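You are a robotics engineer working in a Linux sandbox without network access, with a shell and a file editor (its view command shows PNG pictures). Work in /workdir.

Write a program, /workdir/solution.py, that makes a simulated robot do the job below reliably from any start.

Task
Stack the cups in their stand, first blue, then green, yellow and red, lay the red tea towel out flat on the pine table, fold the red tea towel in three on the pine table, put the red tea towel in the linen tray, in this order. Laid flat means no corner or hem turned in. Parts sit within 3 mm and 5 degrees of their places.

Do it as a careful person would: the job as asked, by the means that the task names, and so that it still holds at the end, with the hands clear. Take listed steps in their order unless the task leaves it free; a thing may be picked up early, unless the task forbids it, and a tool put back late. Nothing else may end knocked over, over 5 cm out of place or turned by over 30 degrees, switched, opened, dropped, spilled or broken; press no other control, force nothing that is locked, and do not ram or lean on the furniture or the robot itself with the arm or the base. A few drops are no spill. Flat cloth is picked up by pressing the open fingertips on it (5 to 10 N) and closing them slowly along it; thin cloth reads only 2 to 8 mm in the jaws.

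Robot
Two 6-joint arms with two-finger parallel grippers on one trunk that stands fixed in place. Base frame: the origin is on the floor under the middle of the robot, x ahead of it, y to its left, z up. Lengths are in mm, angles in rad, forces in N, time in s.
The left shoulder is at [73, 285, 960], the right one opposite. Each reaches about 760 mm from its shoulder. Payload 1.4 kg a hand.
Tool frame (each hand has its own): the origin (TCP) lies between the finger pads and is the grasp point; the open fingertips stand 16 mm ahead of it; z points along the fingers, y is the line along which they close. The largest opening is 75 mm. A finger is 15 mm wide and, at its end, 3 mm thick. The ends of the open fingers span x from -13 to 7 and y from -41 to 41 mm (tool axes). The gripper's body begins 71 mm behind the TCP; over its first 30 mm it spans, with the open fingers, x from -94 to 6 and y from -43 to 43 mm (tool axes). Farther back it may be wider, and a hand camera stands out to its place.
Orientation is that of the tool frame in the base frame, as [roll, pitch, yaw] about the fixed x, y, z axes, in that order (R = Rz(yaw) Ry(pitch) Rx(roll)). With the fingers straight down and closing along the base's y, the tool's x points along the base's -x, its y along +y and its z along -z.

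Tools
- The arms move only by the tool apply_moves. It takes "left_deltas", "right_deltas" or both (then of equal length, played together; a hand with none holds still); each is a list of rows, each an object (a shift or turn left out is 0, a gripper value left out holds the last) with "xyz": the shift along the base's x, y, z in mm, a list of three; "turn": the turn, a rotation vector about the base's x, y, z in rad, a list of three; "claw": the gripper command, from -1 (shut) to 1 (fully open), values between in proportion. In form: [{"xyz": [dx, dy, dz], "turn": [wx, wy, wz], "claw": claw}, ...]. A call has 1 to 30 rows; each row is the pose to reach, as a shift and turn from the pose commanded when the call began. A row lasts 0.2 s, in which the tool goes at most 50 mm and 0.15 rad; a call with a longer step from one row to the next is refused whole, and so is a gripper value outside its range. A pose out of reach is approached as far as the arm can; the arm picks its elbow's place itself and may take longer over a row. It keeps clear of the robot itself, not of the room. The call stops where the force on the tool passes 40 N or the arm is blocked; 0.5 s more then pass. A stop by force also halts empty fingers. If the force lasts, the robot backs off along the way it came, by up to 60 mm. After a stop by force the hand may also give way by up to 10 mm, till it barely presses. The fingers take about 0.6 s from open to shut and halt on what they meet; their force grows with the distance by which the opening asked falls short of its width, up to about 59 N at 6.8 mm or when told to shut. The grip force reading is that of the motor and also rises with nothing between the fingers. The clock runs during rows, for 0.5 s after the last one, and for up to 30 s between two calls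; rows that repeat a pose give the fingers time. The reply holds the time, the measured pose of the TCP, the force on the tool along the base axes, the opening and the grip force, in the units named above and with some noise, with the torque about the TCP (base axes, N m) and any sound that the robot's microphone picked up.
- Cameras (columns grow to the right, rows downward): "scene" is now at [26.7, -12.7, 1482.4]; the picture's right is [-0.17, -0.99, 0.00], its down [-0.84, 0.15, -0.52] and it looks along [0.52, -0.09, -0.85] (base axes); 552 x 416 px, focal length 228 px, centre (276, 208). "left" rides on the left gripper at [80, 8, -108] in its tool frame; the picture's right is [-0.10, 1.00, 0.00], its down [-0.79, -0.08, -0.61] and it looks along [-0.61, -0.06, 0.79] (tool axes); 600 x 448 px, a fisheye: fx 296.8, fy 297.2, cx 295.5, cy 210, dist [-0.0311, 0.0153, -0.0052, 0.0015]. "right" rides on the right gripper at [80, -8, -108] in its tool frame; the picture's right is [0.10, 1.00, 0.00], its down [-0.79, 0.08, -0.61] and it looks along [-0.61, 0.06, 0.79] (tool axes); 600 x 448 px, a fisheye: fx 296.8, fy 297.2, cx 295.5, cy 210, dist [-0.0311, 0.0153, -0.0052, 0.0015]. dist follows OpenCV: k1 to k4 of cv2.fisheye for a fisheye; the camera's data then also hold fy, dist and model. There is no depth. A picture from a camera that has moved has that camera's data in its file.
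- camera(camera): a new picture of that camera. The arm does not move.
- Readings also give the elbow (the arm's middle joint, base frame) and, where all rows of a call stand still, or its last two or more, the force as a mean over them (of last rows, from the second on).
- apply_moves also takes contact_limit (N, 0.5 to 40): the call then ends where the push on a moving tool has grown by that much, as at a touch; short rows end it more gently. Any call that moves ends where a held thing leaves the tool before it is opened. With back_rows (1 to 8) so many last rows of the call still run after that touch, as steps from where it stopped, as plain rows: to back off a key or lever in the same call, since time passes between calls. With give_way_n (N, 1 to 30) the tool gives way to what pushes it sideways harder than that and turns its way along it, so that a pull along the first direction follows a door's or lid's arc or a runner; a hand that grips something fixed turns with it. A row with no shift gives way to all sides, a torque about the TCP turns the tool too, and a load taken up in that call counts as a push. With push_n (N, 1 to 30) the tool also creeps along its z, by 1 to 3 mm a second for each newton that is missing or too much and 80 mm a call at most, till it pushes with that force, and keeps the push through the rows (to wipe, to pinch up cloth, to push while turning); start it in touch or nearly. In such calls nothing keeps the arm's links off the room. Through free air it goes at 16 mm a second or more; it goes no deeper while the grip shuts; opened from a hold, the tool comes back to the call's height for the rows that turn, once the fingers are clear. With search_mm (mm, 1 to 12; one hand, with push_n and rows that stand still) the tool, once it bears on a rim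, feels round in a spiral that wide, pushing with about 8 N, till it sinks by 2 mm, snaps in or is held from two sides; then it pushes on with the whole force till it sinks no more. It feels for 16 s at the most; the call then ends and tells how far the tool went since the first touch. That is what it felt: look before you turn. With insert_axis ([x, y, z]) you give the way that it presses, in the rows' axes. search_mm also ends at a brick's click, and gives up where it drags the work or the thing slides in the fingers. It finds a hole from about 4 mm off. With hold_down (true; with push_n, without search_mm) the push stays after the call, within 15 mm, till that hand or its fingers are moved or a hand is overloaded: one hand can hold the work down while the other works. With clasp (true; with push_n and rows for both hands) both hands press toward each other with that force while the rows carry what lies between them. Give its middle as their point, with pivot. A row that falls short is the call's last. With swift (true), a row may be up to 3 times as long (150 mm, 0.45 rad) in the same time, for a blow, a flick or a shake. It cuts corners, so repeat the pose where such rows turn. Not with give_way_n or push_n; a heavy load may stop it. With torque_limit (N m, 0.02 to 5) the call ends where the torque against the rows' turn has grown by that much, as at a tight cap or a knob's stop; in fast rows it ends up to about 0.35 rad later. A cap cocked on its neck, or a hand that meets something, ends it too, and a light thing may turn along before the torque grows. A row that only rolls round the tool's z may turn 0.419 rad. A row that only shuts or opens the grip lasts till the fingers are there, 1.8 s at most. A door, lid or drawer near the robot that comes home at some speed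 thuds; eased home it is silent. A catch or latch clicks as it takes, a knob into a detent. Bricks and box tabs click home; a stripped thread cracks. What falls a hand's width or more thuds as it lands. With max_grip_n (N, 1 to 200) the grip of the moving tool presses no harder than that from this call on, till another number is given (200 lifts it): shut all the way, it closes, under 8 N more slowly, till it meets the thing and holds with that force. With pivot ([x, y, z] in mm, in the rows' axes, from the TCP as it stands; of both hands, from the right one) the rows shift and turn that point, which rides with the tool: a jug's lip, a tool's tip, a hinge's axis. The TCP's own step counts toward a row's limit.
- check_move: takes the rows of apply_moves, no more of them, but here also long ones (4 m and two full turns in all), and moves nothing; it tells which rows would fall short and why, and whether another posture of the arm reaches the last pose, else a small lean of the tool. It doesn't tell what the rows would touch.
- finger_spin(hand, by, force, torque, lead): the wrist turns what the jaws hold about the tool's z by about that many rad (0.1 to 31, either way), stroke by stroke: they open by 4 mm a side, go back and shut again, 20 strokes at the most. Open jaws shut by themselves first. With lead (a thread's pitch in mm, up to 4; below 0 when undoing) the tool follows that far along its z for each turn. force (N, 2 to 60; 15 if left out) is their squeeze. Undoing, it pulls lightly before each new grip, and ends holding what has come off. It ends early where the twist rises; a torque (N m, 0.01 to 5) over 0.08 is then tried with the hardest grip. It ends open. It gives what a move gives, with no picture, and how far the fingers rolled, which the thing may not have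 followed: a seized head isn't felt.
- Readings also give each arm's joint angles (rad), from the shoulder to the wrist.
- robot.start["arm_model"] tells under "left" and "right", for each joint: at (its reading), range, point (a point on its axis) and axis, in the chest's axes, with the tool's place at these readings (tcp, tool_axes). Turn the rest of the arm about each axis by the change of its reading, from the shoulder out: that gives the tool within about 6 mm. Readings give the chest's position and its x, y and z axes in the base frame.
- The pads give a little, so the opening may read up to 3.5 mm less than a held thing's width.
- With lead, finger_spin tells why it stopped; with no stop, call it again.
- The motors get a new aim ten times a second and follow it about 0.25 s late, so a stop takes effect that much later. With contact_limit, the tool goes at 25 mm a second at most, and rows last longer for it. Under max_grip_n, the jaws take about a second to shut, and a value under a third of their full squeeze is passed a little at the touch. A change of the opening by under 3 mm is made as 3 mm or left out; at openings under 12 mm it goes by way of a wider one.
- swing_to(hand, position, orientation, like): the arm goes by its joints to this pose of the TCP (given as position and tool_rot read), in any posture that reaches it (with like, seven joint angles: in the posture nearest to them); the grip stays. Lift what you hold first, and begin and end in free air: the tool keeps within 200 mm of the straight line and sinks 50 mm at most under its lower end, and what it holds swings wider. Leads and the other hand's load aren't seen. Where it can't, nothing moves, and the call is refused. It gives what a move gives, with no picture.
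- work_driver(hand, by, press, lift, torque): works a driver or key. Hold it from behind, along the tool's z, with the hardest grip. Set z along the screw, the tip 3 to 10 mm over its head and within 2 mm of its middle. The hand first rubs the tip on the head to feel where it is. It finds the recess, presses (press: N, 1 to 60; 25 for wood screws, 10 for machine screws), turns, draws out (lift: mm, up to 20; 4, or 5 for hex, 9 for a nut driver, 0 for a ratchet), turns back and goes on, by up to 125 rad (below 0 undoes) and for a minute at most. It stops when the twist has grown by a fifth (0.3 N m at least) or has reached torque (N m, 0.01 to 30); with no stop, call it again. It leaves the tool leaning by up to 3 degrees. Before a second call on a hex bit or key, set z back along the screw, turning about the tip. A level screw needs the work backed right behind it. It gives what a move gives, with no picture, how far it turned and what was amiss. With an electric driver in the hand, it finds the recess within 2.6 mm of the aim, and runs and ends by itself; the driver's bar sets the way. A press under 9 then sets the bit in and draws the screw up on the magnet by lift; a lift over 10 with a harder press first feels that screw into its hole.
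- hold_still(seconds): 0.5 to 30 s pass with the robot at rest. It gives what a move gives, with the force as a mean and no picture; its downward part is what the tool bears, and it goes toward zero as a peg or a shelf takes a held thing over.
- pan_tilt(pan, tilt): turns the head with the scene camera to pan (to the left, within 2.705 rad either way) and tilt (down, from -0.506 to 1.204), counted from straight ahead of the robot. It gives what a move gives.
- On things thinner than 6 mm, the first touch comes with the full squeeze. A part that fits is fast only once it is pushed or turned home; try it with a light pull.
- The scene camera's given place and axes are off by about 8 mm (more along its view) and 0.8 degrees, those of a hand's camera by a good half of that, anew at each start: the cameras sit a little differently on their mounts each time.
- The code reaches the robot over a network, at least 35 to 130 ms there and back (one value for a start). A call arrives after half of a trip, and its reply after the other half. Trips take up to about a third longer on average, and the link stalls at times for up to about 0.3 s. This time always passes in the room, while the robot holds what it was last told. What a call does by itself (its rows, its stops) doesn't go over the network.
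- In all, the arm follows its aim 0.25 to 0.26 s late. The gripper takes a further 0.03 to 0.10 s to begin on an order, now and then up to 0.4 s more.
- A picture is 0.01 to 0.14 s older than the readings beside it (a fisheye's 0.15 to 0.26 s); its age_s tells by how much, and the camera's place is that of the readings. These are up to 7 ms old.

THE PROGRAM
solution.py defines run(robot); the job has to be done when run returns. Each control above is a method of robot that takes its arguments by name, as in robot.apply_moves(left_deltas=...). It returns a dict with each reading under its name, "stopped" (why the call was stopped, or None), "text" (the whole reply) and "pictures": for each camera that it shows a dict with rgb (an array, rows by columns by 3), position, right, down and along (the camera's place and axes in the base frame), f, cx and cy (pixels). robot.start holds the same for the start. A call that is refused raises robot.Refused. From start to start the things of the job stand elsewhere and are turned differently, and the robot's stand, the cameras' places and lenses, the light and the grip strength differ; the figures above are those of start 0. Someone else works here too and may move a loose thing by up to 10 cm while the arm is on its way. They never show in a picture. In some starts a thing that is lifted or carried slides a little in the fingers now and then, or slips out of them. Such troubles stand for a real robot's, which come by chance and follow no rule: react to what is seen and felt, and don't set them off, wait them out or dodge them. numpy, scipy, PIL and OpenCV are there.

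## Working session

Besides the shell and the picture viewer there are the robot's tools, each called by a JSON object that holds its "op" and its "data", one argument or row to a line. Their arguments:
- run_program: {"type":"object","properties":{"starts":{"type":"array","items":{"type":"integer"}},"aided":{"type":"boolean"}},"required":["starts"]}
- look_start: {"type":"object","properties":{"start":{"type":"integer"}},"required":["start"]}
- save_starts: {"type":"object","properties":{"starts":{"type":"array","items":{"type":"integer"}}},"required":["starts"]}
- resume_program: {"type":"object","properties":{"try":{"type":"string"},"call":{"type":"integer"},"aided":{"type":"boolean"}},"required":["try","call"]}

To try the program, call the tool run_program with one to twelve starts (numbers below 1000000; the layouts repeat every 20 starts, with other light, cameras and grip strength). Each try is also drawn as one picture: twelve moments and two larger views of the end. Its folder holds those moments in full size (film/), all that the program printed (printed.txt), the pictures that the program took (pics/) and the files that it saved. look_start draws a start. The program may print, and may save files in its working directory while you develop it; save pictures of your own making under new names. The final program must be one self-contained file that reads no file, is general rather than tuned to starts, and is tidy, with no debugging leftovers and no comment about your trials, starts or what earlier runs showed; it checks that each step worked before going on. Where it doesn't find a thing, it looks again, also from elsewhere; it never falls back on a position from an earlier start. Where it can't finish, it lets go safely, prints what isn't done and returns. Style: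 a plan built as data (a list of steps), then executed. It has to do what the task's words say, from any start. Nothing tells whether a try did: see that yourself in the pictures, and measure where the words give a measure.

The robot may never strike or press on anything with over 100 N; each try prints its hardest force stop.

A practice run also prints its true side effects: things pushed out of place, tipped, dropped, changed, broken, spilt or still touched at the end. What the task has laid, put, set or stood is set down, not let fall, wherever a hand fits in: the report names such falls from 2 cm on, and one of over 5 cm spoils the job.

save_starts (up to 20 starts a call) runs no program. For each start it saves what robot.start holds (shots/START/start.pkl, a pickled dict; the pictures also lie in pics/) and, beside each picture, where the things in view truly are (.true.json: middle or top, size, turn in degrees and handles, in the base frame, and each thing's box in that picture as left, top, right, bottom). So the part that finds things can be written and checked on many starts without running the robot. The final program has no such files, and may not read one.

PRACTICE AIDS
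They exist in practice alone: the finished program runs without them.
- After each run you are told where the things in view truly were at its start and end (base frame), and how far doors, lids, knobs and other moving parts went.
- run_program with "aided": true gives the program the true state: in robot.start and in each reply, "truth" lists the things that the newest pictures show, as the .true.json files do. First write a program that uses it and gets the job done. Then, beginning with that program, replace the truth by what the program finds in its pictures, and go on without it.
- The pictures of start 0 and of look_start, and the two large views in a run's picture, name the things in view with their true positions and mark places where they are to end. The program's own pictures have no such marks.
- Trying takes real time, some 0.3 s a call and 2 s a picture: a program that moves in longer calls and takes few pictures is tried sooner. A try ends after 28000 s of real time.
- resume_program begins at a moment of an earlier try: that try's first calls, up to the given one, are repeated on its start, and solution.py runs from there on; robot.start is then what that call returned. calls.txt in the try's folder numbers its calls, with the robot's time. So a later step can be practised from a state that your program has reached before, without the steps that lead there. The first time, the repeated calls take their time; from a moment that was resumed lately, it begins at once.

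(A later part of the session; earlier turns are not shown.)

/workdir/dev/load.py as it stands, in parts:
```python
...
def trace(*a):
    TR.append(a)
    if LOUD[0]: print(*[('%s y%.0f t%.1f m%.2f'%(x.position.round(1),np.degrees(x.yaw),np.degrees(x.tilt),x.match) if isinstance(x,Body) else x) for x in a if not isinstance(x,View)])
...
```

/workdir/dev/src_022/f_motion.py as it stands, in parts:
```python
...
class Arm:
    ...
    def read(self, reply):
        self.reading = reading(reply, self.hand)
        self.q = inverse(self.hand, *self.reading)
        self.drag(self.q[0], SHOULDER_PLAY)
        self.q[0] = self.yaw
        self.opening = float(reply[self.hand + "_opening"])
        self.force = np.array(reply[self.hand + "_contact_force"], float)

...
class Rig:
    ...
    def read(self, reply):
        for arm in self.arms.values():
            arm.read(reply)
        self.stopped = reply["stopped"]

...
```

```bash
cd /workdir; cat src/h_cups.py
```

```text
# ---------------------------------------------------------------- stacking the cups

HANDLE_GRIP = np.array([45.0, 0.0, 29.0]), tool(np.pi, deg(55))
HANDLE_OPENING, RELEASE_OPENING, HANDLE_BACK, BODY_GRIP_HEIGHT = 36.0, 22.0, 26.0, 33.0
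HANDLE_WIDTHS, BODY_WIDTHS = (2.5, 10.0), (47.0, 59.0)
HOVER = STAND_HEIGHT + 12


def claw_for(opening):
    return min(opening / 37.5 - 1, 1.0)


def pose_on(body, grip):
    """World pose of a grip that is given in a body's axes."""
    return body.world(grip[0]), body.axes @ grip[1]


def grip_of(body, pose):
    return body.local(pose[0]), body.axes.T @ pose[1]


def body_in(pose, grip):
    """Where a body is that a hand at this pose holds by this grip."""
    axes = pose[1] @ grip[1].T
    return Body(pose[0] - axes @ grip[0], axes)


def load_of(grip):
    return (CUP_HULL - grip[0]) @ grip[1]


def upright(cup):
    return replace(cup, position=cup.world(CUP_HEIGHT / 2 * UP) - CUP_HEIGHT / 2 * UP, axes=rot_z(cup.yaw))


class Stacker:
    """Puts cups into the stand. The wires leave room only for a cup held by its handle, so a cup
    whose handle is out of reach, or that stands in the hand's way, is first set down elsewhere."""

    def __init__(self, worker, shift_towel, hand="right"):
        self.worker, self.rig, self.shift_towel = worker, worker.rig, shift_towel
        self.hand, self.arm = hand, worker.arms[hand]
        self.held = None

    @property
    def room(self):
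        return self.worker.room

    @property
    def next_seat(self):
        return seat_height(len(self.room.stacked))

    def way_in_free(self, gap, heights):
        poses = [pose_on(self.room.seat(gap, height), HANDLE_GRIP) for height in (self.next_seat - 4, HOVER + 10)]
        poses += [shifted(pose, HANDLE_BACK * self.room.seat(gap, 0).axes[:, 0]) for pose in poses]
        return all(self.worker.fits(self.hand, pose, heights, hand_points(HANDLE_OPENING), 2.0) for pose in poses)

    def in_the_way(self, gap, colour):
        """The things that keep the hand from lowering this cup through a gap; None if it is out of reach."""
        loose, fixed = set(self.room.cups) - {colour} | {"towel"}, {"stand", colour}
        if not self.way_in_free(gap, self.room.heights(loose | fixed)):
            return None
        return [name for name in sorted(loose) if not self.way_in_free(gap, self.room.heights(loose - {name} | fixed, 12.0))]

    def choose_gap(self, colour):
        def cost(gap):
            blocking = self.in_the_way(gap, colour)
            if blocking is None:
                return np.inf
            handle = self.room.seat(gap, 0).axes[:, 0]
            turn = abs(wrap(bearing(-handle) - bearing(self.room.stand.position - SHOULDER[self.hand])))
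            unlike = any(other != gap for other in self.room.stacked.values())
            return 2 * turn + 0.5 * len(blocking) + 2 * ("towel" in blocking) + 3 * unlike

        gap = min(range(4), key=cost)
        if cost(gap) == np.inf:
            raise Failure("the stand is out of reach")
        return gap

    def handle_free(self, cup, heights):
        """Whether the hand can come at the cup's handle and lift it."""
        pose = pose_on(cup, HANDLE_GRIP)
        poses = pose, shifted(pose, HANDLE_BACK * cup.axes[:, 0]), shifted(pose, 130 * UP)
        return cup.tilt < deg(6) and all(
            self.worker.fits(self.hand, pose, heights, hand_points(HANDLE_OPENING), 5.0, 0.12) for pose in poses)

    def body_grips(self, cup, heights):
        """Grips from above that keep the fingers off the handle and have room, the best first."""
        grips = []
        for turn, lean in product(deg([-40, -25, -10, 10, 25, 40, 130, 145, 160, 180, 200, 215, 230]), deg([0, 12, 24, 36, 45])):
            grip = BODY_GRIP_HEIGHT * UP, tool(turn, lean)
            pose = pose_on(cup, grip)
            if self.arm.reaches(shifted(pose, 55 * UP), 0.05) and self.worker.fits(self.hand, pose, heights, hand_points(75.0)):
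                grips.append((lean + 0.2 * np.abs(self.arm.solve(pose)[4:]).sum(), grip))
        return [grip for _, grip in sorted(grips, key=lambda entry: entry[0])]

    def places(self, colour, gap, wary=False):
        """Ways to stand a cup flat, clear of the hand's way to the stand and with its handle free;
        the nearest first."""
        room, seat, cup = self.room, self.room.seat(gap, 0), self.room.cups[colour]
        spots = room.table.grid(20.0, 45.0).reshape(-1, 3)
        around = room.heights({colour}, 52.0, wary)[room.cells(spots)]
        if room.board:
            spots[room.board.outside(spots) < -32, 2] = BOARD_TOP
        along, aside = seat.local(spots)[:, :2].T
        free = (around <= spots[:, 2]) & (length(spots - seat.position) > 130)
        free &= (along < 0) | (along > 290) | (np.abs(aside) > 95)
        spots = spots[free & (length(level(spots - SHOULDER[self.hand])) < 580)]
        spots, heights = spots[np.argsort(length(spots - cup.position))], room.heights({colour}, 12.0, wary)
        for turns in ((0, 25, -25), (50, -50, 75, -75)):
            for spot, turn in product(spots, deg(turns)):
                place = replace(cup, position=spot, axes=rot_z(bearing(SHOULDER[self.hand] - spot) + turn))
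                if self.handle_free(place, heights):
                    yield place

    def plan_move(self, colour, gap):
        """A grip on the cup's body and a place to stand it, or None."""
        cup, heights = self.room.cups[colour], self.room.heights({colour}, 12.0)
        grips = self.body_grips(cup, heights) or self.body_grips(cup, self.room.heights({colour}, 4.0))
        for place in self.places(colour, gap) if grips else ():
            for grip in grips:
                pose = pose_on(place, grip)
                if self.arm.reaches(shifted(pose, 45 * UP), 0.07) and self.worker.fits(self.hand, pose, heights, hand_points(75.0)):
                    return grip, place
        return None

    def see_cup(self, colour, doubt, from_above=False):
        """Measures a cup anew with the hand's camera; from above, its handle too."""
        view, old = self.rig.look(self.hand), self.room.cups[colour]
        fit = fit_cup(old, colour, view, doubt, 0.1 if doubt else 0.04)
        cup = Cup(fit.position, fit.axes, fit.match, old.votes)
        cup = cup.voted(handle_scores(fit, view)) if from_above else cup
        trace("see", colour, view, old, cup, cup.sure)
        if cup.match < 0.55:
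            raise Slip("the %s cup is not where it was" % colour)
        self.room.cups[colour] = cup if cup.tilt > deg(5) else upright(cup)
        return self.room.cups[colour]

    def look_over(self, colour):
        """Looks down on a cup from several sides, till it is clear where its handle points."""
        cup, heights = self.room.cups[colour], self.room.heights((), 16.0)
        for turn in bearing(cup.position - SHOULDER[self.hand]) + deg([0, 55, -55]):
            poses = ((cup.position + 110 * UP, tool(turn, lean)) for lean in deg([0, 12, 24, 36]))
            pose = not cup.sure and first(pose for pose in poses if self.worker.fits(self.hand, pose, heights, hand_points(75.0)))
            if pose:
                self.worker.travel(self.hand, pose, 1.0)
                cup = self.see_cup(colour, 18.0, True)

    def shut(self, colour, grip, widths):
        """Shuts the fingers on a cup and makes sure that they hold it."""
        opening = self.worker.grip(self.hand, -1.0)
        trace("shut", opening, grip[0])
        if not widths[0] < opening < widths[1]:
            raise Slip("the fingers missed the %s cup" % colour)
        self.held = colour, grip, widths

    def let_go(self):
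        """Opens the hand and takes it up; a leaning hand first backs off."""
        self.held = None
        self.worker.grip(self.hand, max(self.arm.claw, claw_for(self.arm.opening + 30)))
        pose = self.arm.pose
        if pose[1][2, 2] > -np.cos(deg(48)):
            pose = shifted(pose, -HANDLE_BACK * unit(level(pose[1][:, 2])))
        self.rig.move(self.hand, pose, shifted(pose, 55 * UP), step=14.0)

    def set_down(self, place, hover):
        """Carries the held cup low to a place, and stands it there."""
        colour, grip, _ = self.held
        pose = pose_on(place, grip)
        self.worker.travel(self.hand, shifted(pose, hover * UP), without={colour}, load=load_of(grip), wary=hover > 30)
        self.room.cups[colour] = place
        self.rig.move(self.hand, shifted(pose, -3 * UP), step=7.0, free=False)
        trace("down", self.arm.opening, self.arm.pose[0] - pose[0])
        self.let_go()

    def clear(self):
        """Stands a cup that is still held on a free spot, and takes the hand away."""
        if self.held and self.held[2][0] < self.arm.opening < self.held[2][1]:
            colour, _, widths = self.held
            gap = min(range(4), key=lambda gap: self.room.seat(gap, 0).axes[0, 0])
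            place = widths == HANDLE_WIDTHS and first(self.places(colour, gap, wary=True))
            try:
                self.set_down(place or upright(self.room.cups[colour]), 45.0)
            except Slip:
                self.let_go()
        elif self.arm.claw < 0:
            self.let_go()
        self.worker.park()

    def move_cup(self, colour, grip, place):
        planned = self.room.cups[colour]
        self.worker.travel(self.hand, shifted(pose_on(planned, grip), 55 * UP), 1.0)
        cup = self.see_cup(colour, 12.0, True)
        if abs(wrap(cup.yaw - planned.yaw)) > deg(12):
            return
        pose = pose_on(cup, grip)
        if not self.rig.move(self.hand, shifted(pose, 40 * UP), pose, step=14.0):
            raise Slip("the hand was stopped over the %s cup" % colour)
        self.rig.settle(self.hand, 2.5, 1)
        self.shut(colour, grip_of(cup, self.arm.pose), BODY_WIDTHS)
        self.set_down(replace(place, votes=cup.votes), 22.0)
        self.see_cup(colour, 10.0, True)

    def take_handle(self, colour):
        """Pinches the cup's handle and lifts it."""
        def before(cup):
            return shifted(pose_on(upright(cup), HANDLE_GRIP), HANDLE_BACK * heading(cup.yaw))

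        self.worker.travel(self.hand, shifted(before(self.room.cups[colour]), 115 * UP), 1.0)
        pose = before(self.see_cup(colour, 12.0))
        self.rig.move(self.hand, shifted(pose, 80 * UP), pose, step=20.0, claw=claw_for(HANDLE_OPENING))
        cup = upright(self.see_cup(colour, 0.0))
        self.rig.move(self.hand, pose_on(cup, HANDLE_GRIP), step=8.0)
        self.rig.settle(self.hand, 2.0, 2)
        self.shut(colour, (cup.local(self.arm.pose[0]) * [1, 0, 1], HANDLE_GRIP[1]), HANDLE_WIDTHS)
        self.rig.move(self.hand, shifted(self.arm.pose, 30 * UP), step=10.0)

    def see_held(self, view):
        """The held cup as the picture shows it, for it may have slid or tipped in the fingers."""
        colour, (point, axes), _ = self.held
        fits = []
        for pitch in deg([0, 9, -9, 20, -20]):
            guess = body_in(view.tool, (point, rot([0, pitch, 0]) @ axes))
            fits.append(fit_body(guess, np.r_[2.5, 1.5, 2.0, 0.03, 0.05, 1e-4], [view], cup_marks(colour), (6.0, 3.0, 1.5), point))
            if fits[-1].match > 0.85:
                break
        cup = max(fits, key=lambda fit: fit.match)
        tipped = length(turn_of(grip_of(cup, view.tool)[1] @ axes.T))
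        trace("held", cup.match, grip_of(cup, view.tool)[0], np.degrees(turn_of(grip_of(cup, view.tool)[1] @ axes.T)), len(fits))
        if cup.match < 0.5 or tipped > deg(8):
            raise Slip("the %s cup has slipped in the fingers" % colour)
        return cup

    def see_stand(self, view, held, gap, doubt):
        """Measures the stand by its wires; returns how far off it was. With cups in it the picture
        tells little about its distance."""
        pile, seat = list(self.room.pile().items()), self.room.seat(gap, 0)
        hidden = [held.world(CUP_BODY)] + [cup.world(CUP_MOUTH) for _, cup in pile[-1:]]
        shifts = box(np.arange(-doubt, doubt + 0.1, 1.5), np.arange(-doubt, doubt + 0.1, 0.5), [0])
        stand = fit_wires(seat, [view], hidden, shifts, deg([0.0] if pile else np.arange(-5, 5.1, 1.25)))
        off = seat.local(stand.position)
        trace("both", "", view, held, held, self.room.stand, stand, off)
        gone = any(shows_cup([view], colour, cup.position) is False for colour, cup in pile[-1:])
        if gone or stand.match < 0.17 or abs(off[1]) > 7:
            raise Slip("the stand is not where it was")
        change = [np.clip(off[0] / 2, -2, 2), off[1], 0] if pile else off
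        self.room.stand = Body(seat.world(change), stand.axes @ rot_z(-gap * np.pi / 2))
        return length(off)

    def insert(self, gap):
        """Lowers the held cup between the wires on to its seat, lets go, and looks whether it sits there."""
        def over(height, back=0.0):
            seat = self.room.seat(gap, height)
            return shifted(pose_on(seat, grip), back * seat.axes[:, 0])

        (colour, grip, _), lowest = self.held, self.next_seat
        self.worker.travel(self.hand, over(HOVER + 10), without={colour}, load=load_of(grip))
        for doubt in (9.0, 6.0, 3.0):
            view = self.rig.look(self.hand)
            held = self.see_held(view)
            off = self.see_stand(view, held, gap, doubt)
            grip = grip_of(held, view.tool)
            miss = self.room.seat(gap, 0).local(held.position)[:2]
            self.rig.move(self.hand, over(HOVER), step=8.0)
            if off < 3.5 and length(miss) < 3.5:
                break
        for height in sorted({max(HOVER - 40, lowest + 11), lowest + 11, lowest}, reverse=True):
            moved = self.rig.move(self.hand, over(height), step=9.0 if height > lowest else 4.0, free=height > lowest)
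            if moved and height == lowest + 11:
                self.rig.settle(self.hand, 1.5, 2)
            miss = self.room.seat(gap, height).local(body_in(self.arm.pose, grip).position)
            trace("lower", height, miss, self.arm.force)
            if not moved or length(miss) > 7.5 or self.arm.opening < HANDLE_WIDTHS[0]:
                self.rig.move(self.hand, over(HOVER + 10), step=9.0, free=False)
                raise Slip("the %s cup does not go into the stand" % colour)
        self.held = None
        self.worker.grip(self.hand, claw_for(RELEASE_OPENING))
        self.rig.move(self.hand, over(lowest, HANDLE_BACK), over(lowest + 60, HANDLE_BACK + 20), step=12.0)
        view, seat = self.rig.look(self.hand), self.room.seat(gap, lowest)
        cup = fit_cup(seat, colour, view, 0.0, 0.04)
        trace("see", colour, view, seat, cup, seat.local(cup.position))
        self.rig.move(self.hand, over(HOVER + 10, HANDLE_BACK + 20), step=20.0, claw=1.0)
        if cup.match < 0.35 or abs(cup.position[2] - seat.position[2]) > 5:
            raise Slip("the %s cup is not seen on its seat" % colour)
        self.room.stacked[colour] = gap
        del self.room.cups[colour]

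    def advance(self, colour):
        """Does the next thing that brings this cup into the stand."""
        gap = self.choose_gap(colour)
        blocking = self.in_the_way(gap, colour)
        name = "towel" if "towel" in blocking else (blocking + [colour])[0]
        trace("ADVANCE", colour, gap, blocking)
        if name != "towel":
            self.look_over(name)
        if name == colour and self.handle_free(self.room.cups[colour], self.room.heights({colour})):
            self.take_handle(colour)
            self.insert(gap)
            return
        move = name != "towel" and self.plan_move(name, gap)
        if move:
            self.move_cup(name, *move)
        else:
            self.worker.park()
            self.shift_towel()

    def stack(self, colour):
        for _ in range(14):
            self.worker.park()
            if colour not in self.room.stacked and not self.worker.all_in_place():
                self.worker.search()
            try:
                if colour not in self.room.stacked:
                    self.advance(colour)
            except Slip as slip:
                trace("SLIP", slip)
                self.clear()
                self.worker.search()
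            if colour in self.room.stacked:
                return
        raise Failure("the %s cup could not be stacked" % colour)
```

```bash
cd /workdir; sed -n 1,75p runs/031_start102/trace.txt | cut -c1-230
```

```text
29 28s AGREE 0.98 0.82 0.83
29 28s cup_at blue [ 324.7 -470.7  740. ] 0.87 [0.86, 0.87, 0.88, 0.93, 0.94, 0.96, 1.0]
29 28s cup_at green [ 597.  -383.5  740. ] 0.91 [0.72, 0.75, 0.76, 0.88, 0.89, 0.98, 0.99, 0.99, 0.99, 1.0]
29 28s cup_at yellow [ 420.7 -483.   740. ] 0.96 [0.98, 0.98, 0.99, 0.99, 1.0, 1.0, 1.0, 1.0]
29 28s cup_at red [ 337.4 -242.7  740. ] 0.94 [0.85, 0.93, 0.97, 0.98, 0.98, 0.98, 1.0, 1.0, 1.0, 1.0]
29 28s stand_at [ 507.6 -183.2  740. ] [ 514.9 -177.8  741. ] y0 t0.0 m0.96 [ 506.6 -178.6  741.7] y0 t0.0 m0.97 [ 508.2 -178.9  740.6] y0 t0.0 m0.97 [ 510.2 -179.8  740.4] y-0 t0.0 m0.95 [ 513.  -181.8  739. ] y0 t0.0 m0.98
29 28s fill blue [0.0, 0.0, 0.0, 0.02, 0.02, 0.0, 0.02, 0.02, 0.0, 0.0, 0.0, 0.0, 0.01]
29 28s found blue [ 324.5 -470.5  749. ] y126 t1.2 m0.87 True
29 28s found green [ 597.9 -382.4  740.8] y-84 t2.9 m0.91 True
29 28s found yellow [ 417.7 -482.8  745.8] y22 t1.7 m0.96 True
29 28s found red [ 335.2 -244.1  745.5] y112 t2.3 m0.94 True
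29 28s STOCK [ 510.2 -178.9  740.6] y16 t0.0 m0.97 []
29 28s DONE find the things on the table
30 28s fill blue [0.76]
30 28s fill green [0.66]
30 28s fill yellow [0.73]
30 28s fill red [0.96]
30 28s standspots [[  -5.7   -7.3   -0.6] [ -66.2 -175.2   -0.6] [-177.1 -165.8   -0.6]]
30 28s ADVANCE blue 2 ['red']
32 55s see red [ 335.2 -244.1  745.5] y112 t2.3 m0.94 [ 332.8 -245.1  749.6] y112 t3.4 m0.85 True
35 60s shut 53.0 [ 0.7  1.  31.9]
37 66s down 52.9 [2.2 0.4 8.3]
40 69s see red [ 404.1 -347.9  748. ] y-163 t0.0 m0.94 [ 406.4 -350.   755.4] y-163 t2.6 m0.79 True
42 76s fill blue [0.75]
42 76s fill green [0.67]
42 76s fill yellow [0.71]
42 76s fill red [0.82]
42 76s standspots [[  -5.7   -7.3   -0.6] [ -66.4 -256.2   -0.6] [-171.1 -165.8   -0.6]]
42 76s ADVANCE blue 2 []
44 80s see blue [ 324.5 -470.5  749. ] y126 t1.2 m0.87 [ 318.5 -463.4  757.3] y126 t3.3 m0.82 True
46 84s shut 53.0 [ 0.9  0.8 35.1]
48 90s down 53.0 [0.2 0.6 5. ]
51 93s see blue [ 544.2 -308.4  740. ] y154 t0.0 m0.87 [ 542.7 -308.6  748.1] y154 t2.9 m0.89 True
53 99s fill blue [0.79]
53 99s fill green [0.67]
53 99s fill yellow [0.73]
53 99s fill red [0.82]
53 99s standspots [[  -5.7   -7.3   -0.6] [ -66.4 -256.2   -0.6] [-171.1 -165.8   -0.6]]
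53 99s ADVANCE blue 2 []
55 105s see blue [ 543.7 -308.2  748.1] y154 t0.0 m0.89 [ 547.5 -305.3  743.6] y154 t2.1 m0.97 True
57 107s see blue [ 548.3 -305.4  743.6] y154 t0.0 m0.97 [ 552.1 -309.3  743.6] y154 t1.0 m0.89 True
59 110s shut 5.0 [45.5  0.  28.1]
62 117s held 0.93 [48.1 -0.  29. ] [ 0.  -1.3  0. ] 1
62 117s both  [ 511.7 -179.4  907.8] y-164 t0.6 m0.93 [ 511.7 -179.4  907.8] y-164 t0.6 m0.93 [ 510.2 -178.9  740.6] y16 t0.0 m0.97 [ 516.  -178.1  740. ] y-167 t0.0 m0.48 [-5.8  0.9 -0. ]
64 118s held 0.93 [47.5 -0.2 28.8] [ 0.1 -1.5  0. ] 1
64 118s both  [ 511.7 -178.9  898.1] y-167 t0.5 m0.93 [ 511.7 -178.9  898.1] y-167 t0.5 m0.93 [ 516.  -178.1  740. ] y13 t0.0 m0.00 [ 515.5 -180.4  740. ] y-162 t0.0 m0.51 [1.  2.1 0. ]
66 120s held 0.93 [47.6 -0.2 28.9] [ 0.  -1.4  0. ] 1
66 120s both  [ 517.1 -182.3  903.8] y-163 t0.4 m0.93 [ 517.1 -182.3  903.8] y-163 t0.4 m0.93 [ 515.5 -180.4  740. ] y18 t0.0 m0.00 [ 516.5 -181.7  740. ] y-166 t0.0 m0.53 [-0.5  1.5  0. ]
68 124s lower 123.0 [ 1.  -1.3  1.2] [-0.4  0.5  0.8]
69 127s lower 17.0 [ 1.  -0.8 -0.8] [-2.9 -1.3  0.7]
70 128s lower 6.0 [-7.4 -0.4  7.9] [-2.8 -0.3  2.1]
71 133s SLIP the blue cup does not go into the stand
73 140s down 5.0 [8.2 4.5 5.2]
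95 168s cup_at blue [353.9 -82.8 740. ] 0.93 [0.93, 0.98, 0.99, 1.0, 1.0, 1.0]
95 168s cup_at green [ 597.  -383.5  740. ] 0.92 [0.88, 0.98, 0.98, 0.99, 1.0]
95 168s cup_at yellow [ 420.7 -487.   740. ] 0.95 [0.98, 0.99, 1.0, 1.0, 1.0]
95 168s cup_at red [ 413.1 -351.   740. ] 0.94 [0.95, 0.97, 0.98, 0.99, 1.0, 1.0]
95 168s stand_at [ 513.6 -183.3  740. ] [ 515.4 -179.3  741.3] y-0 t0.0 m0.99 [ 516.4 -177.2  740.3] y-0 t0.0 m0.94 [ 521.1 -177.9  739. ] y-0 t0.0 m0.99 [ 516.1 -185.9  740.1] y-0 t0.0 m0.57
95 168s fill blue [0.0, 0.0, 0.02, 0.03, 0.02, 0.0, 0.0, 0.0, 0.01]
95 168s found blue [351.4 -83.8 742.6] y-118 t2.5 m0.93 True
95 168s found green [ 598.4 -383.9  740.5] y-84 t2.7 m0.92 True
95 168s found yellow [ 415.8 -482.7  745.7] y22 t1.9 m0.95 True
95 168s found red [ 410.7 -350.9  748.4] y-164 t1.7 m0.94 True
95 168s STOCK [ 516.5 -181.7  740. ] y14 t0.0 m0.00 []
96 168s fill blue [0.75]
96 168s fill green [0.66]
96 168s fill yellow [0.75]
96 168s fill red [0.87]
96 168s standspots [[  -2.9   -1.6   -0. ] [ -72.6 -253.4   -0. ] [-177.4 -163.1   -0. ]]
96 168s ADVANCE blue 2 []
98 178s see blue [351.4 -83.8 742.6] y-118 t2.5 m0.93 [356.5 -77.  744.8] y-118 t1.5 m0.93 True
100 181s see blue [357.1 -77.  744.8] y-118 t0.0 m0.93 [356.5 -78.2 746.8] y-118 t0.3 m0.73 True
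103 185s shut 5.0 [45.3  0.  28.6]
106 191s held 0.93 [47.7 -0.3 29.8] [-0.2 -1.6  0. ] 1
106 191s both  [ 517.8 -181.3  909.8] y-166 t1.2 m0.93 [ 517.8 -181.3  909.8] y-166 t1.2 m0.93 [ 516.5 -181.7  740. ] y14 t0.0 m0.00 [ 524.8 -181.5  740. ] y-161 t0.0 m0.46 [-8.1  1.9 -0. ]
```

```bash
cd /workdir; for s in 104 105 113; do echo $s; grep -B9 "does not go" runs/031_start$s/trace.txt | cut -c1-250; done
```

```text
104
82 151s see blue [ 370.3 -164.   741.6] y-132 t0.0 m0.95 [ 374.6 -160.8  742.8] y-132 t1.4 m0.80 True
84 154s shut 4.8 [46.3 -0.  28.7]
87 159s held 0.9 [48.6  0.5 28.8] [ 0.2 -1.  -0. ] 1
87 159s both  [ 656.6 -337.5  906.5] y177 t0.3 m0.90 [ 656.6 -337.5  906.5] y177 t0.3 m0.90 [ 656.1 -341.   738.8] y86 t0.0 m0.94 [ 659.5 -339.3  740. ] y173 t0.0 m0.44 [-3.3 -2.  -0. ]
89 161s held 0.9 [48.9  0.3 28.9] [ 0.2 -1.1 -0. ] 1
89 161s both  [ 659.7 -339.3  904.3] y173 t0.6 m0.90 [ 659.7 -339.3  904.3] y173 t0.6 m0.90 [ 659.5 -339.3  740. ] y83 t0.0 m0.00 [ 661.4 -336.5  740. ] y172 t0.0 m0.42 [-1.5 -3.  -0. ]
91 164s lower 123.0 [ 1.4 -2.4 -1.1] [0.4 0.1 0.8]
94 169s lower 17.0 [-0.7 -0.9  0.4] [-3.3  0.7 -1.3]
95 170s lower 6.0 [-5.   0.2  8.4] [-2.1  0.7  0.1]
96 175s SLIP the blue cup does not go into the stand
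105
94 160s held 0.94 [47.6  0.2 30.8] [-0.2 -1.2 -0. ] 1
94 160s both  [ 591.8 -282.1  915.9] y-155 t1.8 m0.94 [ 591.8 -282.1  915.9] y-155 t1.8 m0.94 [ 587.2 -281.9  738.4] y26 t0.0 m0.97 [ 591.1 -278.   740. ] y-157 t0.0 m0.39 [-5.2 -1.8 -0. ]
96 162s held 0.94 [48.3  0.5 31.1] [ 0.2 -1.7 -0. ] 1
96 162s both  [ 592.9 -278.8  905.8] y-157 t0.7 m0.94 [ 592.9 -278.8  905.8] y-157 t0.7 m0.94 [ 591.1 -278.   740. ] y23 t0.0 m0.00 [ 588.  -281.9  740. ] y-155 t0.0 m0.42 [4.5 2.3 0. ]
98 163s held 0.94 [47.5  0.2 30.8] [-0.1 -1.4 -0. ] 1
98 163s both  [ 582.5 -282.   894.9] y-155 t1.7 m0.94 [ 582.5 -282.   894.9] y-155 t1.7 m0.94 [ 588.  -281.9  740. ] y25 t0.0 m0.00 [ 589.  -284.3  740. ] y-156 t0.0 m0.50 [0.1 2.7 0. ]
100 166s lower 123.0 [-1.8  1.   4.9] [-0.1 -0.1  0.9]
101 169s lower 17.0 [ 0.6  0.7 -0.2] [0.4 0.3 1.4]
102 170s lower 6.0 [-4.4  0.   6.9] [-3.8 -1.   2. ]
103 175s SLIP the blue cup does not go into the stand
113
77 125s see blue [ 471.3 -365.3  748.6] y-164 t0.0 m0.92 [ 474.5 -365.4  750.8] y-164 t1.3 m0.64 True
80 129s shut 4.9 [45.3 -0.  28.4]
83 136s held 0.94 [47.4  0.2 30.2] [ 0.3 -1.1 -0. ] 1
83 136s both  [ 619.7 -237.1  908.7] y155 t0.8 m0.94 [ 619.7 -237.1  908.7] y155 t0.8 m0.94 [ 616.9 -240.9  737.3] y64 t0.0 m0.96 [ 615.9 -244.5  740. ] y155 t0.0 m0.37 [-0.6  3.7 -0. ]
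85 137s held 0.94 [47.7  0.6 30.3] [ 0.3 -1.1 -0. ] 1
85 137s both  [ 614.4 -244.2  899.3] y155 t0.3 m0.94 [ 614.4 -244.2  899.3] y155 t0.3 m0.94 [ 615.9 -244.5  740. ] y65 t0.0 m0.00 [ 617.3 -245.5  740. ] y155 t0.0 m0.45 [-1.7  0.3 -0. ]
87 140s lower 123.0 [-1.3 -1.5  2.7] [-0.6  0.5  0. ]
90 145s lower 17.0 [-1.5 -0.9  0.5] [ 0.8  0.2 -2.1]
91 147s lower 6.0 [-3.4 -1.8  7.9] [-1.   0.1  1.9]
92 151s SLIP the blue cup does not go into the stand
--
333 508s shut 5.0 [42.9  0.  30.8]
336 516s held 0.94 [45.9  0.7 31.7] [-0.  -5.1 -0. ] 1
336 516s both  [ 619.4 -240.9  917.3] y156 t4.4 m0.94 [ 619.4 -240.9  917.3] y156 t4.4 m0.94 [ 617.1 -244.4  740. ] y66 t0.0 m0.00 [ 616.8 -245.5  740. ] y156 t0.0 m0.27 [-0.2  1.1 -0. ]
336 516s fill yellow [0.88]
338 518s held 0.94 [45.6  0.7 31.3] [-0.1 -5.1 -0. ] 1
338 518s both  [ 615.6 -246.1  899.2] y156 t0.4 m0.94 [ 615.6 -246.1  899.2] y156 t0.4 m0.94 [ 616.8 -245.4  740. ] y66 t0.0 m0.00 [ 618.9 -245.4  740. ] y156 t0.0 m0.34 [-2.  -0.9 -0. ]
338 518s fill yellow [0.86]
341 521s lower 134.0 [-0.9 -0.   1.2] [-1.2 -1.3 -0.4]
342 522s lower 123.0 [-3.  -0.6  7.2] [-1.7 -0.3  1.9]
343 524s SLIP the red cup does not go into the stand
```

```bash
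cd /workdir; for s in 100 102 103 104 105 106 111 113 116 119; do echo == $s; python3 - <<EOF
L=open('runs/031_start$s/trace.txt').read().splitlines()
for i,l in enumerate(L):
    if ' lower ' in l and ' lower ' not in L[i+1]:
        n=L[i+1]
        print(l.split(' ',2)[0], l.split('lower')[1], '|', n[n.rfind('m0.')-6:] if ' see ' in n else n.split(' ',2)[2][:50])
EOF
done 2>&1 | awk 'NR<70'; grep -n "def seat_height" -A6 src/d_things.py
```

```text
== 100
71  6.0 [-0.3 -0.1  2.4] [-4.3  0.7  1.6] |  t1.7 m0.83 [ 1.8  0.5 -1.6]
105  45.0 [ 1.1 -0.2 -0.1] [-0.4 -0.6  0.6] |  t0.8 m0.89 [-10.6  -0.9  -2.7]
126  84.0 [ 0.  -0.2  2.3] [-0.2 -0.2  0. ] |  t4.1 m0.90 [-7.9 -2.  -1.6]
149  123.0 [-0.8 -2.5  5.8] [-1.6 -1.4  1. ] |  t3.5 m0.83 [-3.3 -0.3  0.2]
== 102
70  6.0 [-7.4 -0.4  7.9] [-2.8 -0.3  2.1] | SLIP the blue cup does not go into the stand
113  6.0 [-4.6 -1.3  7.4] [-2.8  0.5  1.7] | SLIP the blue cup does not go into the stand
155  6.0 [-5.5 -0.5  7.2] [-4.3 -0.3  2.1] | SLIP the blue cup does not go into the stand
197  6.0 [-6.8  1.1  7.8] [-2.5 -0.4  2.4] | SLIP the blue cup does not go into the stand
240  6.0 [-3.8 -0.4  6.5] [-3.6 -0.8  1.9] | SLIP the blue cup does not go into the stand
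283  6.0 [-6.1  0.7  7.7] [-3.7 -0.6  2.6] | SLIP the blue cup does not go into the stand
361  6.0 [-4.4  0.2  7.7] [-3.3 -0.7  0.9] | SLIP the blue cup does not go into the stand
408  6.0 [-4.1  0.2  7.4] [-2.5  0.1  1.9] | SLIP the blue cup does not go into the stand
452  6.0 [-6.7  0.3  8.4] [-3.2 -1.3  2.4] | SLIP the blue cup does not go into the stand
495  6.0 [-6.9  0.2  7.4] [-1.9 -0.3  2. ] | SLIP the blue cup does not go into the stand
539  6.0 [-4.9 -1.3  7.2] [-1.7  0.   1.8] | SLIP the blue cup does not go into the stand
== 103
69  6.0 [-2.2 -1.   6.5] [-0.8 -1.9  2.3] |  t1.0 m0.87 [0.1 1.4 2.9]
== 104
95  6.0 [-5.   0.2  8.4] [-2.1  0.7  0.1] | SLIP the blue cup does not go into the stand
136  6.0 [-3.1 -0.2  4.8] [-3.9  1.5  1.3] |  t5.3 m0.48 [-5.2 -2.7  0.7]
199  45.0 [-1.9 -0.8  4.2] [ 1.2 -0.2  1.5] |  t5.8 m0.49 [-4.7 -0.2  0.7]
220  84.0 [-1.9 -0.7  4.4] [-0.7 -0.3  0.6] |  t5.6 m0.49 [-3.6  1.9  1.1]
252  123.0 [-3.7  0.8  5.2] [ 0.2 -0.8  0.9] |  t5.7 m0.57 [-8.4  0.4  0.8]
== 105
102  6.0 [-4.4  0.   6.9] [-3.8 -1.   2. ] | SLIP the blue cup does not go into the stand
145  6.0 [-1.7  0.9  3.8] [-2.9 -0.1  1.6] |  t2.0 m0.79 [0.7 0.2 2.2]
177  45.0 [-2.5  1.3  4.1] [-0.1 -0.9  1.3] |  t6.1 m0.45 [-7.1  1.5  0.3]
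220  84.0 [-1.3  0.1  3.5] [-0.7 -0.3  1.6] |  t1.5 m0.55 [-1.7  1.6  1.9]
240  123.0 [-1.9  0.2  3.5] [-0.4  0.9  0.7] |  t1.9 m0.94 [-5.   0.5  2. ]
== 106
75  6.0 [-1.2 -1.2  3.5] [ 0.  -0.2  0.9] |  t1.0 m0.81 [-1.2  0.2  0.1]
94  45.0 [-0.9 -0.6  1. ] [ 0.5 -1.2  0. ] |  t0.6 m0.87 [-11.1   0.1  -0.4]
126  84.0 [-0.8 -0.3  1.8] [-0.9  0.9  0.8] |  t1.1 m0.74 [-5.4  1.2  1.7]
188  123.0 [ 0.1 -0.8  1.9] [ 1.   0.7 -0.1] |  t1.1 m0.93 [-3.6 -0.4  1.6]
== 111
60  6.0 [-1.8  0.   6.4] [-2.8 -0.7  1. ] |  t1.6 m0.71 [-2.3  0.8  2.6]
93  45.0 [-1.8 -0.6  3.7] [-0.6 -0.2  1. ] |  t5.0 m0.46 [-5.4  2.1  0.9]
124  84.0 [-2.1 -0.8  4.2] [-0.3  0.8  1.5] |  t5.5 m0.54 [-9.   1.2  1.2]
161  123.0 [-0.1  0.4  4.7] [-5.1 -0.8  1.9] |  t1.7 m0.56 [-2.6  1.1  2.7]
== 113
91  6.0 [-3.4 -1.8  7.9] [-1.   0.1  1.9] | SLIP the blue cup does not go into the stand
268  6.0 [-2.4 -2.   5. ] [-3.5 -0.6  1.3] |  t0.9 m0.63 [-3.3  0.3  2.6]
300  45.0 [-2.7 -0.6  4.1] [0.6 1.4 0.8] |  t5.8 m0.44 [-2.7 -1.2  1.7]
319  84.0 [-1.1 -0.5  4.1] [-0.9 -0.4  1.8] |  t5.9 m0.51 [-7.9  1.6  0.6]
342  123.0 [-3.  -0.6  7.2] [-1.7 -0.3  1.9] | SLIP the red cup does not go into the stand
382  123.0 [-1.  -0.5  4.1] [ 1.  -0.7  0.8] |  t1.1 m0.62 [-4.5 -0.5  2.5]
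== 116
47  6.0 [-0.1  0.1  0.2] [0.3 0.3 1.1] |  t2.2 m0.87 [ 1.8 -0.6 -0.6]
106  45.0 [-0.8  0.5 -0.2] [-0.7 -0.1  0.8] |  t5.3 m0.77 [-3.5 -1.  -0.5]
138  84.0 [-0.8  0.4  1.6] [ 0.1 -0.8 -0.1] |  t4.4 m0.73 [-5.3 -1.4 -0.6]
171  123.0 [-0.4 -0.   0.5] [-0.4 -1.1  0.3] |  t1.9 m0.93 [-3.   0.6 -0.4]
== 119
75  6.0 [-1.3  0.4  5.1] [-4.3 -1.1  0.8] |  t5.8 m0.53 [-5.1  0.   1.3]
149  45.0 [-2.9  1.   5.1] [0.4 1.1 0.5] |  t5.5 m0.47 [-4.2  2.6  0.9]
195  84.0 [-2.8 -0.3  4.1] [-3.  -1.5  0.6] |  t5.5 m0.54 [-7.8 -1.4  1.3]
221  123.0 [-3.8  0.9  4.9] [ 3.  -0.2  1.9] |  t0.6 m0.33 [ 0.   1.8 -0.6]
288:def seat_height(storey):
289-    return STAND_FLOOR + CUP_PITCH * storey
290-
291-
292-def shows_walls(views, colours, place):
293-    """Whether there is a tinge of these colours, one above the other, on a pile at that place."""
294-    def tinge(view, storey, colour):
```

```bash
cd /workdir; awk '$1>=73 && $1<=182' runs/031_start103/trace.txt | grep -v -E "fill|standspots" | cut -c1-220; cat runs/031_start103/printed.txt | tail -20
```

```text
73 135s DONE stack the blue cup
75 139s tinge [ 566.3 -214.   740. ] []
94 158s cup_at green [ 322.2 -273.6  740. ] 0.87 [0.81, 0.86, 0.9, 0.98, 1.0]
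94 158s cup_at yellow [ 414.1 -341.7  740. ] 0.95 [0.97, 0.98, 0.99, 0.99, 0.99, 1.0]
94 158s cup_at red [ 341.9 -465.6  740. ] 0.91 [0.72, 0.74, 0.98, 0.98, 0.99]
94 158s tinge [ 574.3 -214.   740. ] []
94 158s stand_at [ 574.3 -214.   740. ] [ 586.2 -214.4  741.1] y-0 t0.0 m0.71 [ 587.3 -213.9  742. ] y0 t0.0 m0.84 [ 585.5 -215.6  741.6] y-0 t0.0 m0.40 [ 583.3 -212.5  741.4] y0 t0.0 m0.55 [ 578.9 -218.7  741.4] y0 t0.0
94 158s found green [ 317.7 -275.9  744.8] y90 t2.2 m0.87 True
94 158s found yellow [ 411.7 -339.4  744.7] y-162 t1.8 m0.95 True
94 158s found red [ 348.  -462.6  746.3] y-152 t9.9 m0.91 True
94 158s STOCK [ 590.1 -214.5  740. ] y6 t0.0 m0.00 ['blue']
94 158s ADVANCE green 2 []
96 165s see green [ 317.7 -275.9  744.8] y90 t2.2 m0.87 [ 312.4 -272.1  753.9] y90 t1.9 m0.72 True
98 168s shut 53.0 [-0.1 -0.9 33.6]
101 179s down 53.0 [-2.  -1.2  5.8]
104 182s see green [ 365.4 -138.6  740. ] y-127 t0.0 m0.87 [ 364.  -140.2  746.4] y-127 t2.1 m0.85 True
106 189s tinge [ 566.3 -214.   740. ] []
125 208s cup_at green [ 362.4 -137.6  740. ] 0.91 [0.92, 0.96, 0.98, 1.0]
125 208s cup_at yellow [ 414.1 -341.7  740. ] 0.95 [0.96, 0.97, 0.99, 0.99, 0.99, 0.99]
125 208s cup_at red [ 341.9 -465.6  740. ] 0.9 [0.72, 0.81, 0.98, 0.98, 0.99]
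125 208s tinge [ 574.3 -218.   740. ] []
125 208s stand_at [ 574.3 -218.   740. ] [ 586.7 -214.9  741. ] y-0 t0.0 m0.77 [ 589.2 -214.   740.8] y0 t0.0 m0.89 [ 584.  -216.9  741.1] y-0 t0.0 m0.59 [ 585.4 -214.   741.5] y0 t0.0 m0.81 [ 580.2 -222.5  741.5] y-0 t0
125 208s found green [ 362.3 -139.   740. ] y-124 t2.2 m0.91 True
125 208s found yellow [ 411.4 -339.5  745. ] y-162 t2.0 m0.95 True
125 208s found red [ 347.6 -462.8  746.2] y-152 t9.8 m0.90 True
125 208s STOCK [ 590.1 -214.5  740. ] y6 t0.0 m0.00 ['blue']
125 208s ADVANCE green 2 []
127 217s see green [ 362.3 -139.   740. ] y-124 t2.2 m0.91 [ 364.3 -134.9  740.6] y-124 t1.6 m1.00 True
129 220s see green [ 364.8 -134.5  740.6] y-124 t0.0 m1.00 [ 364.  -135.2  743.5] y-124 t0.1 m0.83 True
133 225s shut 5.0 [44.  -0.  28.9]
135 228s [stopped] stopped in row 5 (right hand): the held thing left the tool; the commanded pose is now the measured one
136 229s SLIP the right hand was stopped on its way
158 255s cup_at green [ 390.3 -197.7  740. ] 0.59 [0.54, 0.61, 0.61, 0.63, 0.78]
158 255s cup_at yellow [ 414.1 -341.7  740. ] 0.94 [0.97, 0.97, 0.97, 0.98, 0.99, 0.99]
158 255s cup_at red [ 341.9 -465.6  740. ] 0.9 [0.68, 0.72, 0.97, 0.98, 0.99]
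158 255s tinge [ 574.3 -214.   740. ] []
158 255s stand_at [ 574.3 -214.   740. ] [ 585.8 -214.6  741.3] y-0 t0.0 m0.74 [ 588.1 -212.1  741.4] y-0 t0.0 m0.84 [ 584.1 -215.6  741.3] y-0 t0.0 m0.38 [ 584.9 -212.   741.7] y0 t0.0 m0.76 [ 574.  -216.4  740.4] y-0 t
158 255s found green [ 390.3 -197.7  743. ] y0 t0.0 m0.00 False
158 255s found yellow [ 411.6 -338.8  745. ] y-162 t1.8 m0.94 True
158 255s found red [ 348.1 -462.2  746.1] y-152 t9.9 m0.90 True
158 255s STOCK [ 590.1 -214.5  740. ] y6 t0.0 m0.00 ['blue']
159 255s tinge [ 566.3 -214.   740. ] []
178 277s cup_at green [ 390.3 -197.7  740. ] 0.62 [0.54, 0.55, 0.67, 0.7, 0.75]
178 277s cup_at yellow [ 414.1 -341.7  740. ] 0.94 [0.96, 0.97, 0.98, 0.99, 0.99, 1.0]
178 277s cup_at red [ 341.9 -465.6  740. ] 0.91 [0.68, 0.72, 0.98, 0.99, 0.99]
178 277s tinge [ 574.3 -214.   740. ] []
178 277s stand_at [ 574.3 -214.   740. ] [ 586.  -214.8  741.5] y-0 t0.0 m0.75 [ 586.9 -213.4  741.7] y0 t0.0 m0.73 [ 584.5 -214.1  741.4] y-0 t0.0 m0.38 [ 585.  -211.6  741.5] y0 t0.0 m0.77 [ 575.1 -216.3  740.5] y-0 t0
178 277s found green [ 388.4 -201.7  745.1] y92 t2.0 m0.62 False
178 277s found yellow [ 411.6 -339.4  744.8] y-162 t1.8 m0.94 True
178 277s found red [ 347.8 -462.5  746.2] y-152 t9.9 m0.91 True
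178 277s STOCK [ 590.1 -214.5  740. ] y6 t0.0 m0.00 ['blue']
178 277s ADVANCE green 2 []
180 284s see green [ 388.4 -201.7  745.1] y92 t2.0 m0.62 [ 388.4 -200.8  744.4] y34 t1.3 m0.39 False
180 284s SLIP the green cup is not where it was
Could not stack the green cup: the green cup could not be stacked
undone ['stack the green cup', 'stack the yellow cup', 'stack the red cup', 'lay the towel out flat', 'fold the towel in three', 'put the towel in the tray']
TIME LIMIT
```

```bash
cd /workdir; ls runs/031_start103 | head -50; ls runs/031_start103/film | head -20; ls runs/031_start103/pics | sed -n 60,130p | tr '\n' ' '; sed -n 130,140p runs/031_start103/calls.txt | cut -c1-200
```

```text
cal2.pkl
calls.txt
film
film.png
log.pk2
pics
printed.txt
solution.py
states.pkl
t032_see.jpg
t039_see.jpg
t043_see.jpg
t050_see.jpg
t054_see.jpg
t056_see.jpg
t061_both.jpg
t063_both.jpg
t072_see.jpg
t096_see.jpg
t104_see.jpg
t127_see.jpg
t129_see.jpg
t180_see.jpg
t222_see.jpg
t264_see.jpg
t306_see.jpg
t348_see.jpg
t390_see.jpg
t432_see.jpg
t474_see.jpg
t516_see.jpg
t558_see.jpg
t600_see.jpg
t642_see.jpg
trace.txt
00_0s.png
01_118s.png
02_208s.png
03_378s.png
04_511s.png
05_619s.png
06_723s.png
07_828s.png
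08_913s.png
09_1003s.png
10_1063s.png
11_1152s.png
064_right.png 067_right.json 067_right.png 073_right.json 073_right.png 075_right.json 075_right.png 086_right.json 086_right.png 089_scene.json 089_scene.png 091_left.json 091_left.png 092_right.json 092_right.png 094_left.json 094_left.png 095_right.json 095_right.png 098_left.json 098_left.png 099_right.json 099_right.png 101_left.json 101_left.png 102_right.json 102_right.png 104_left.json 104_left.png 105_right.json 105_right.png 108_left.json 108_left.png 109_right.json 109_right.png 110_scene.json 110_scene.png 112_right.json 112_right.png 122_right.json 122_right.png 125_scene.json 125_scene.png 127_left.json 127_left.png 128_right.json 128_right.png 130_left.json 130_left.png 131_right.json 131_right.png 133_left.json 133_left.png 134_right.json 134_right.png 137_left.json 137_left.png 138_right.json 138_right.png 140_left.json 140_left.png 141_right.json 141_right.png 143_left.json 143_left.png 144_right.json 144_right.png 145_scene.json 145_scene.png 147_right.json 147_right.png 130 221.5 s apply_moves
131 222.5 s apply_moves
132 223.5 s apply_moves
133 224.9 s apply_moves
134 226.4 s apply_moves
135 228.1 s apply_moves
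136 228.9 s swing_to
137 230.4 s apply_moves
138 232.4 s apply_moves
139 237.3 s apply_moves
140 239.7 s apply_moves
```

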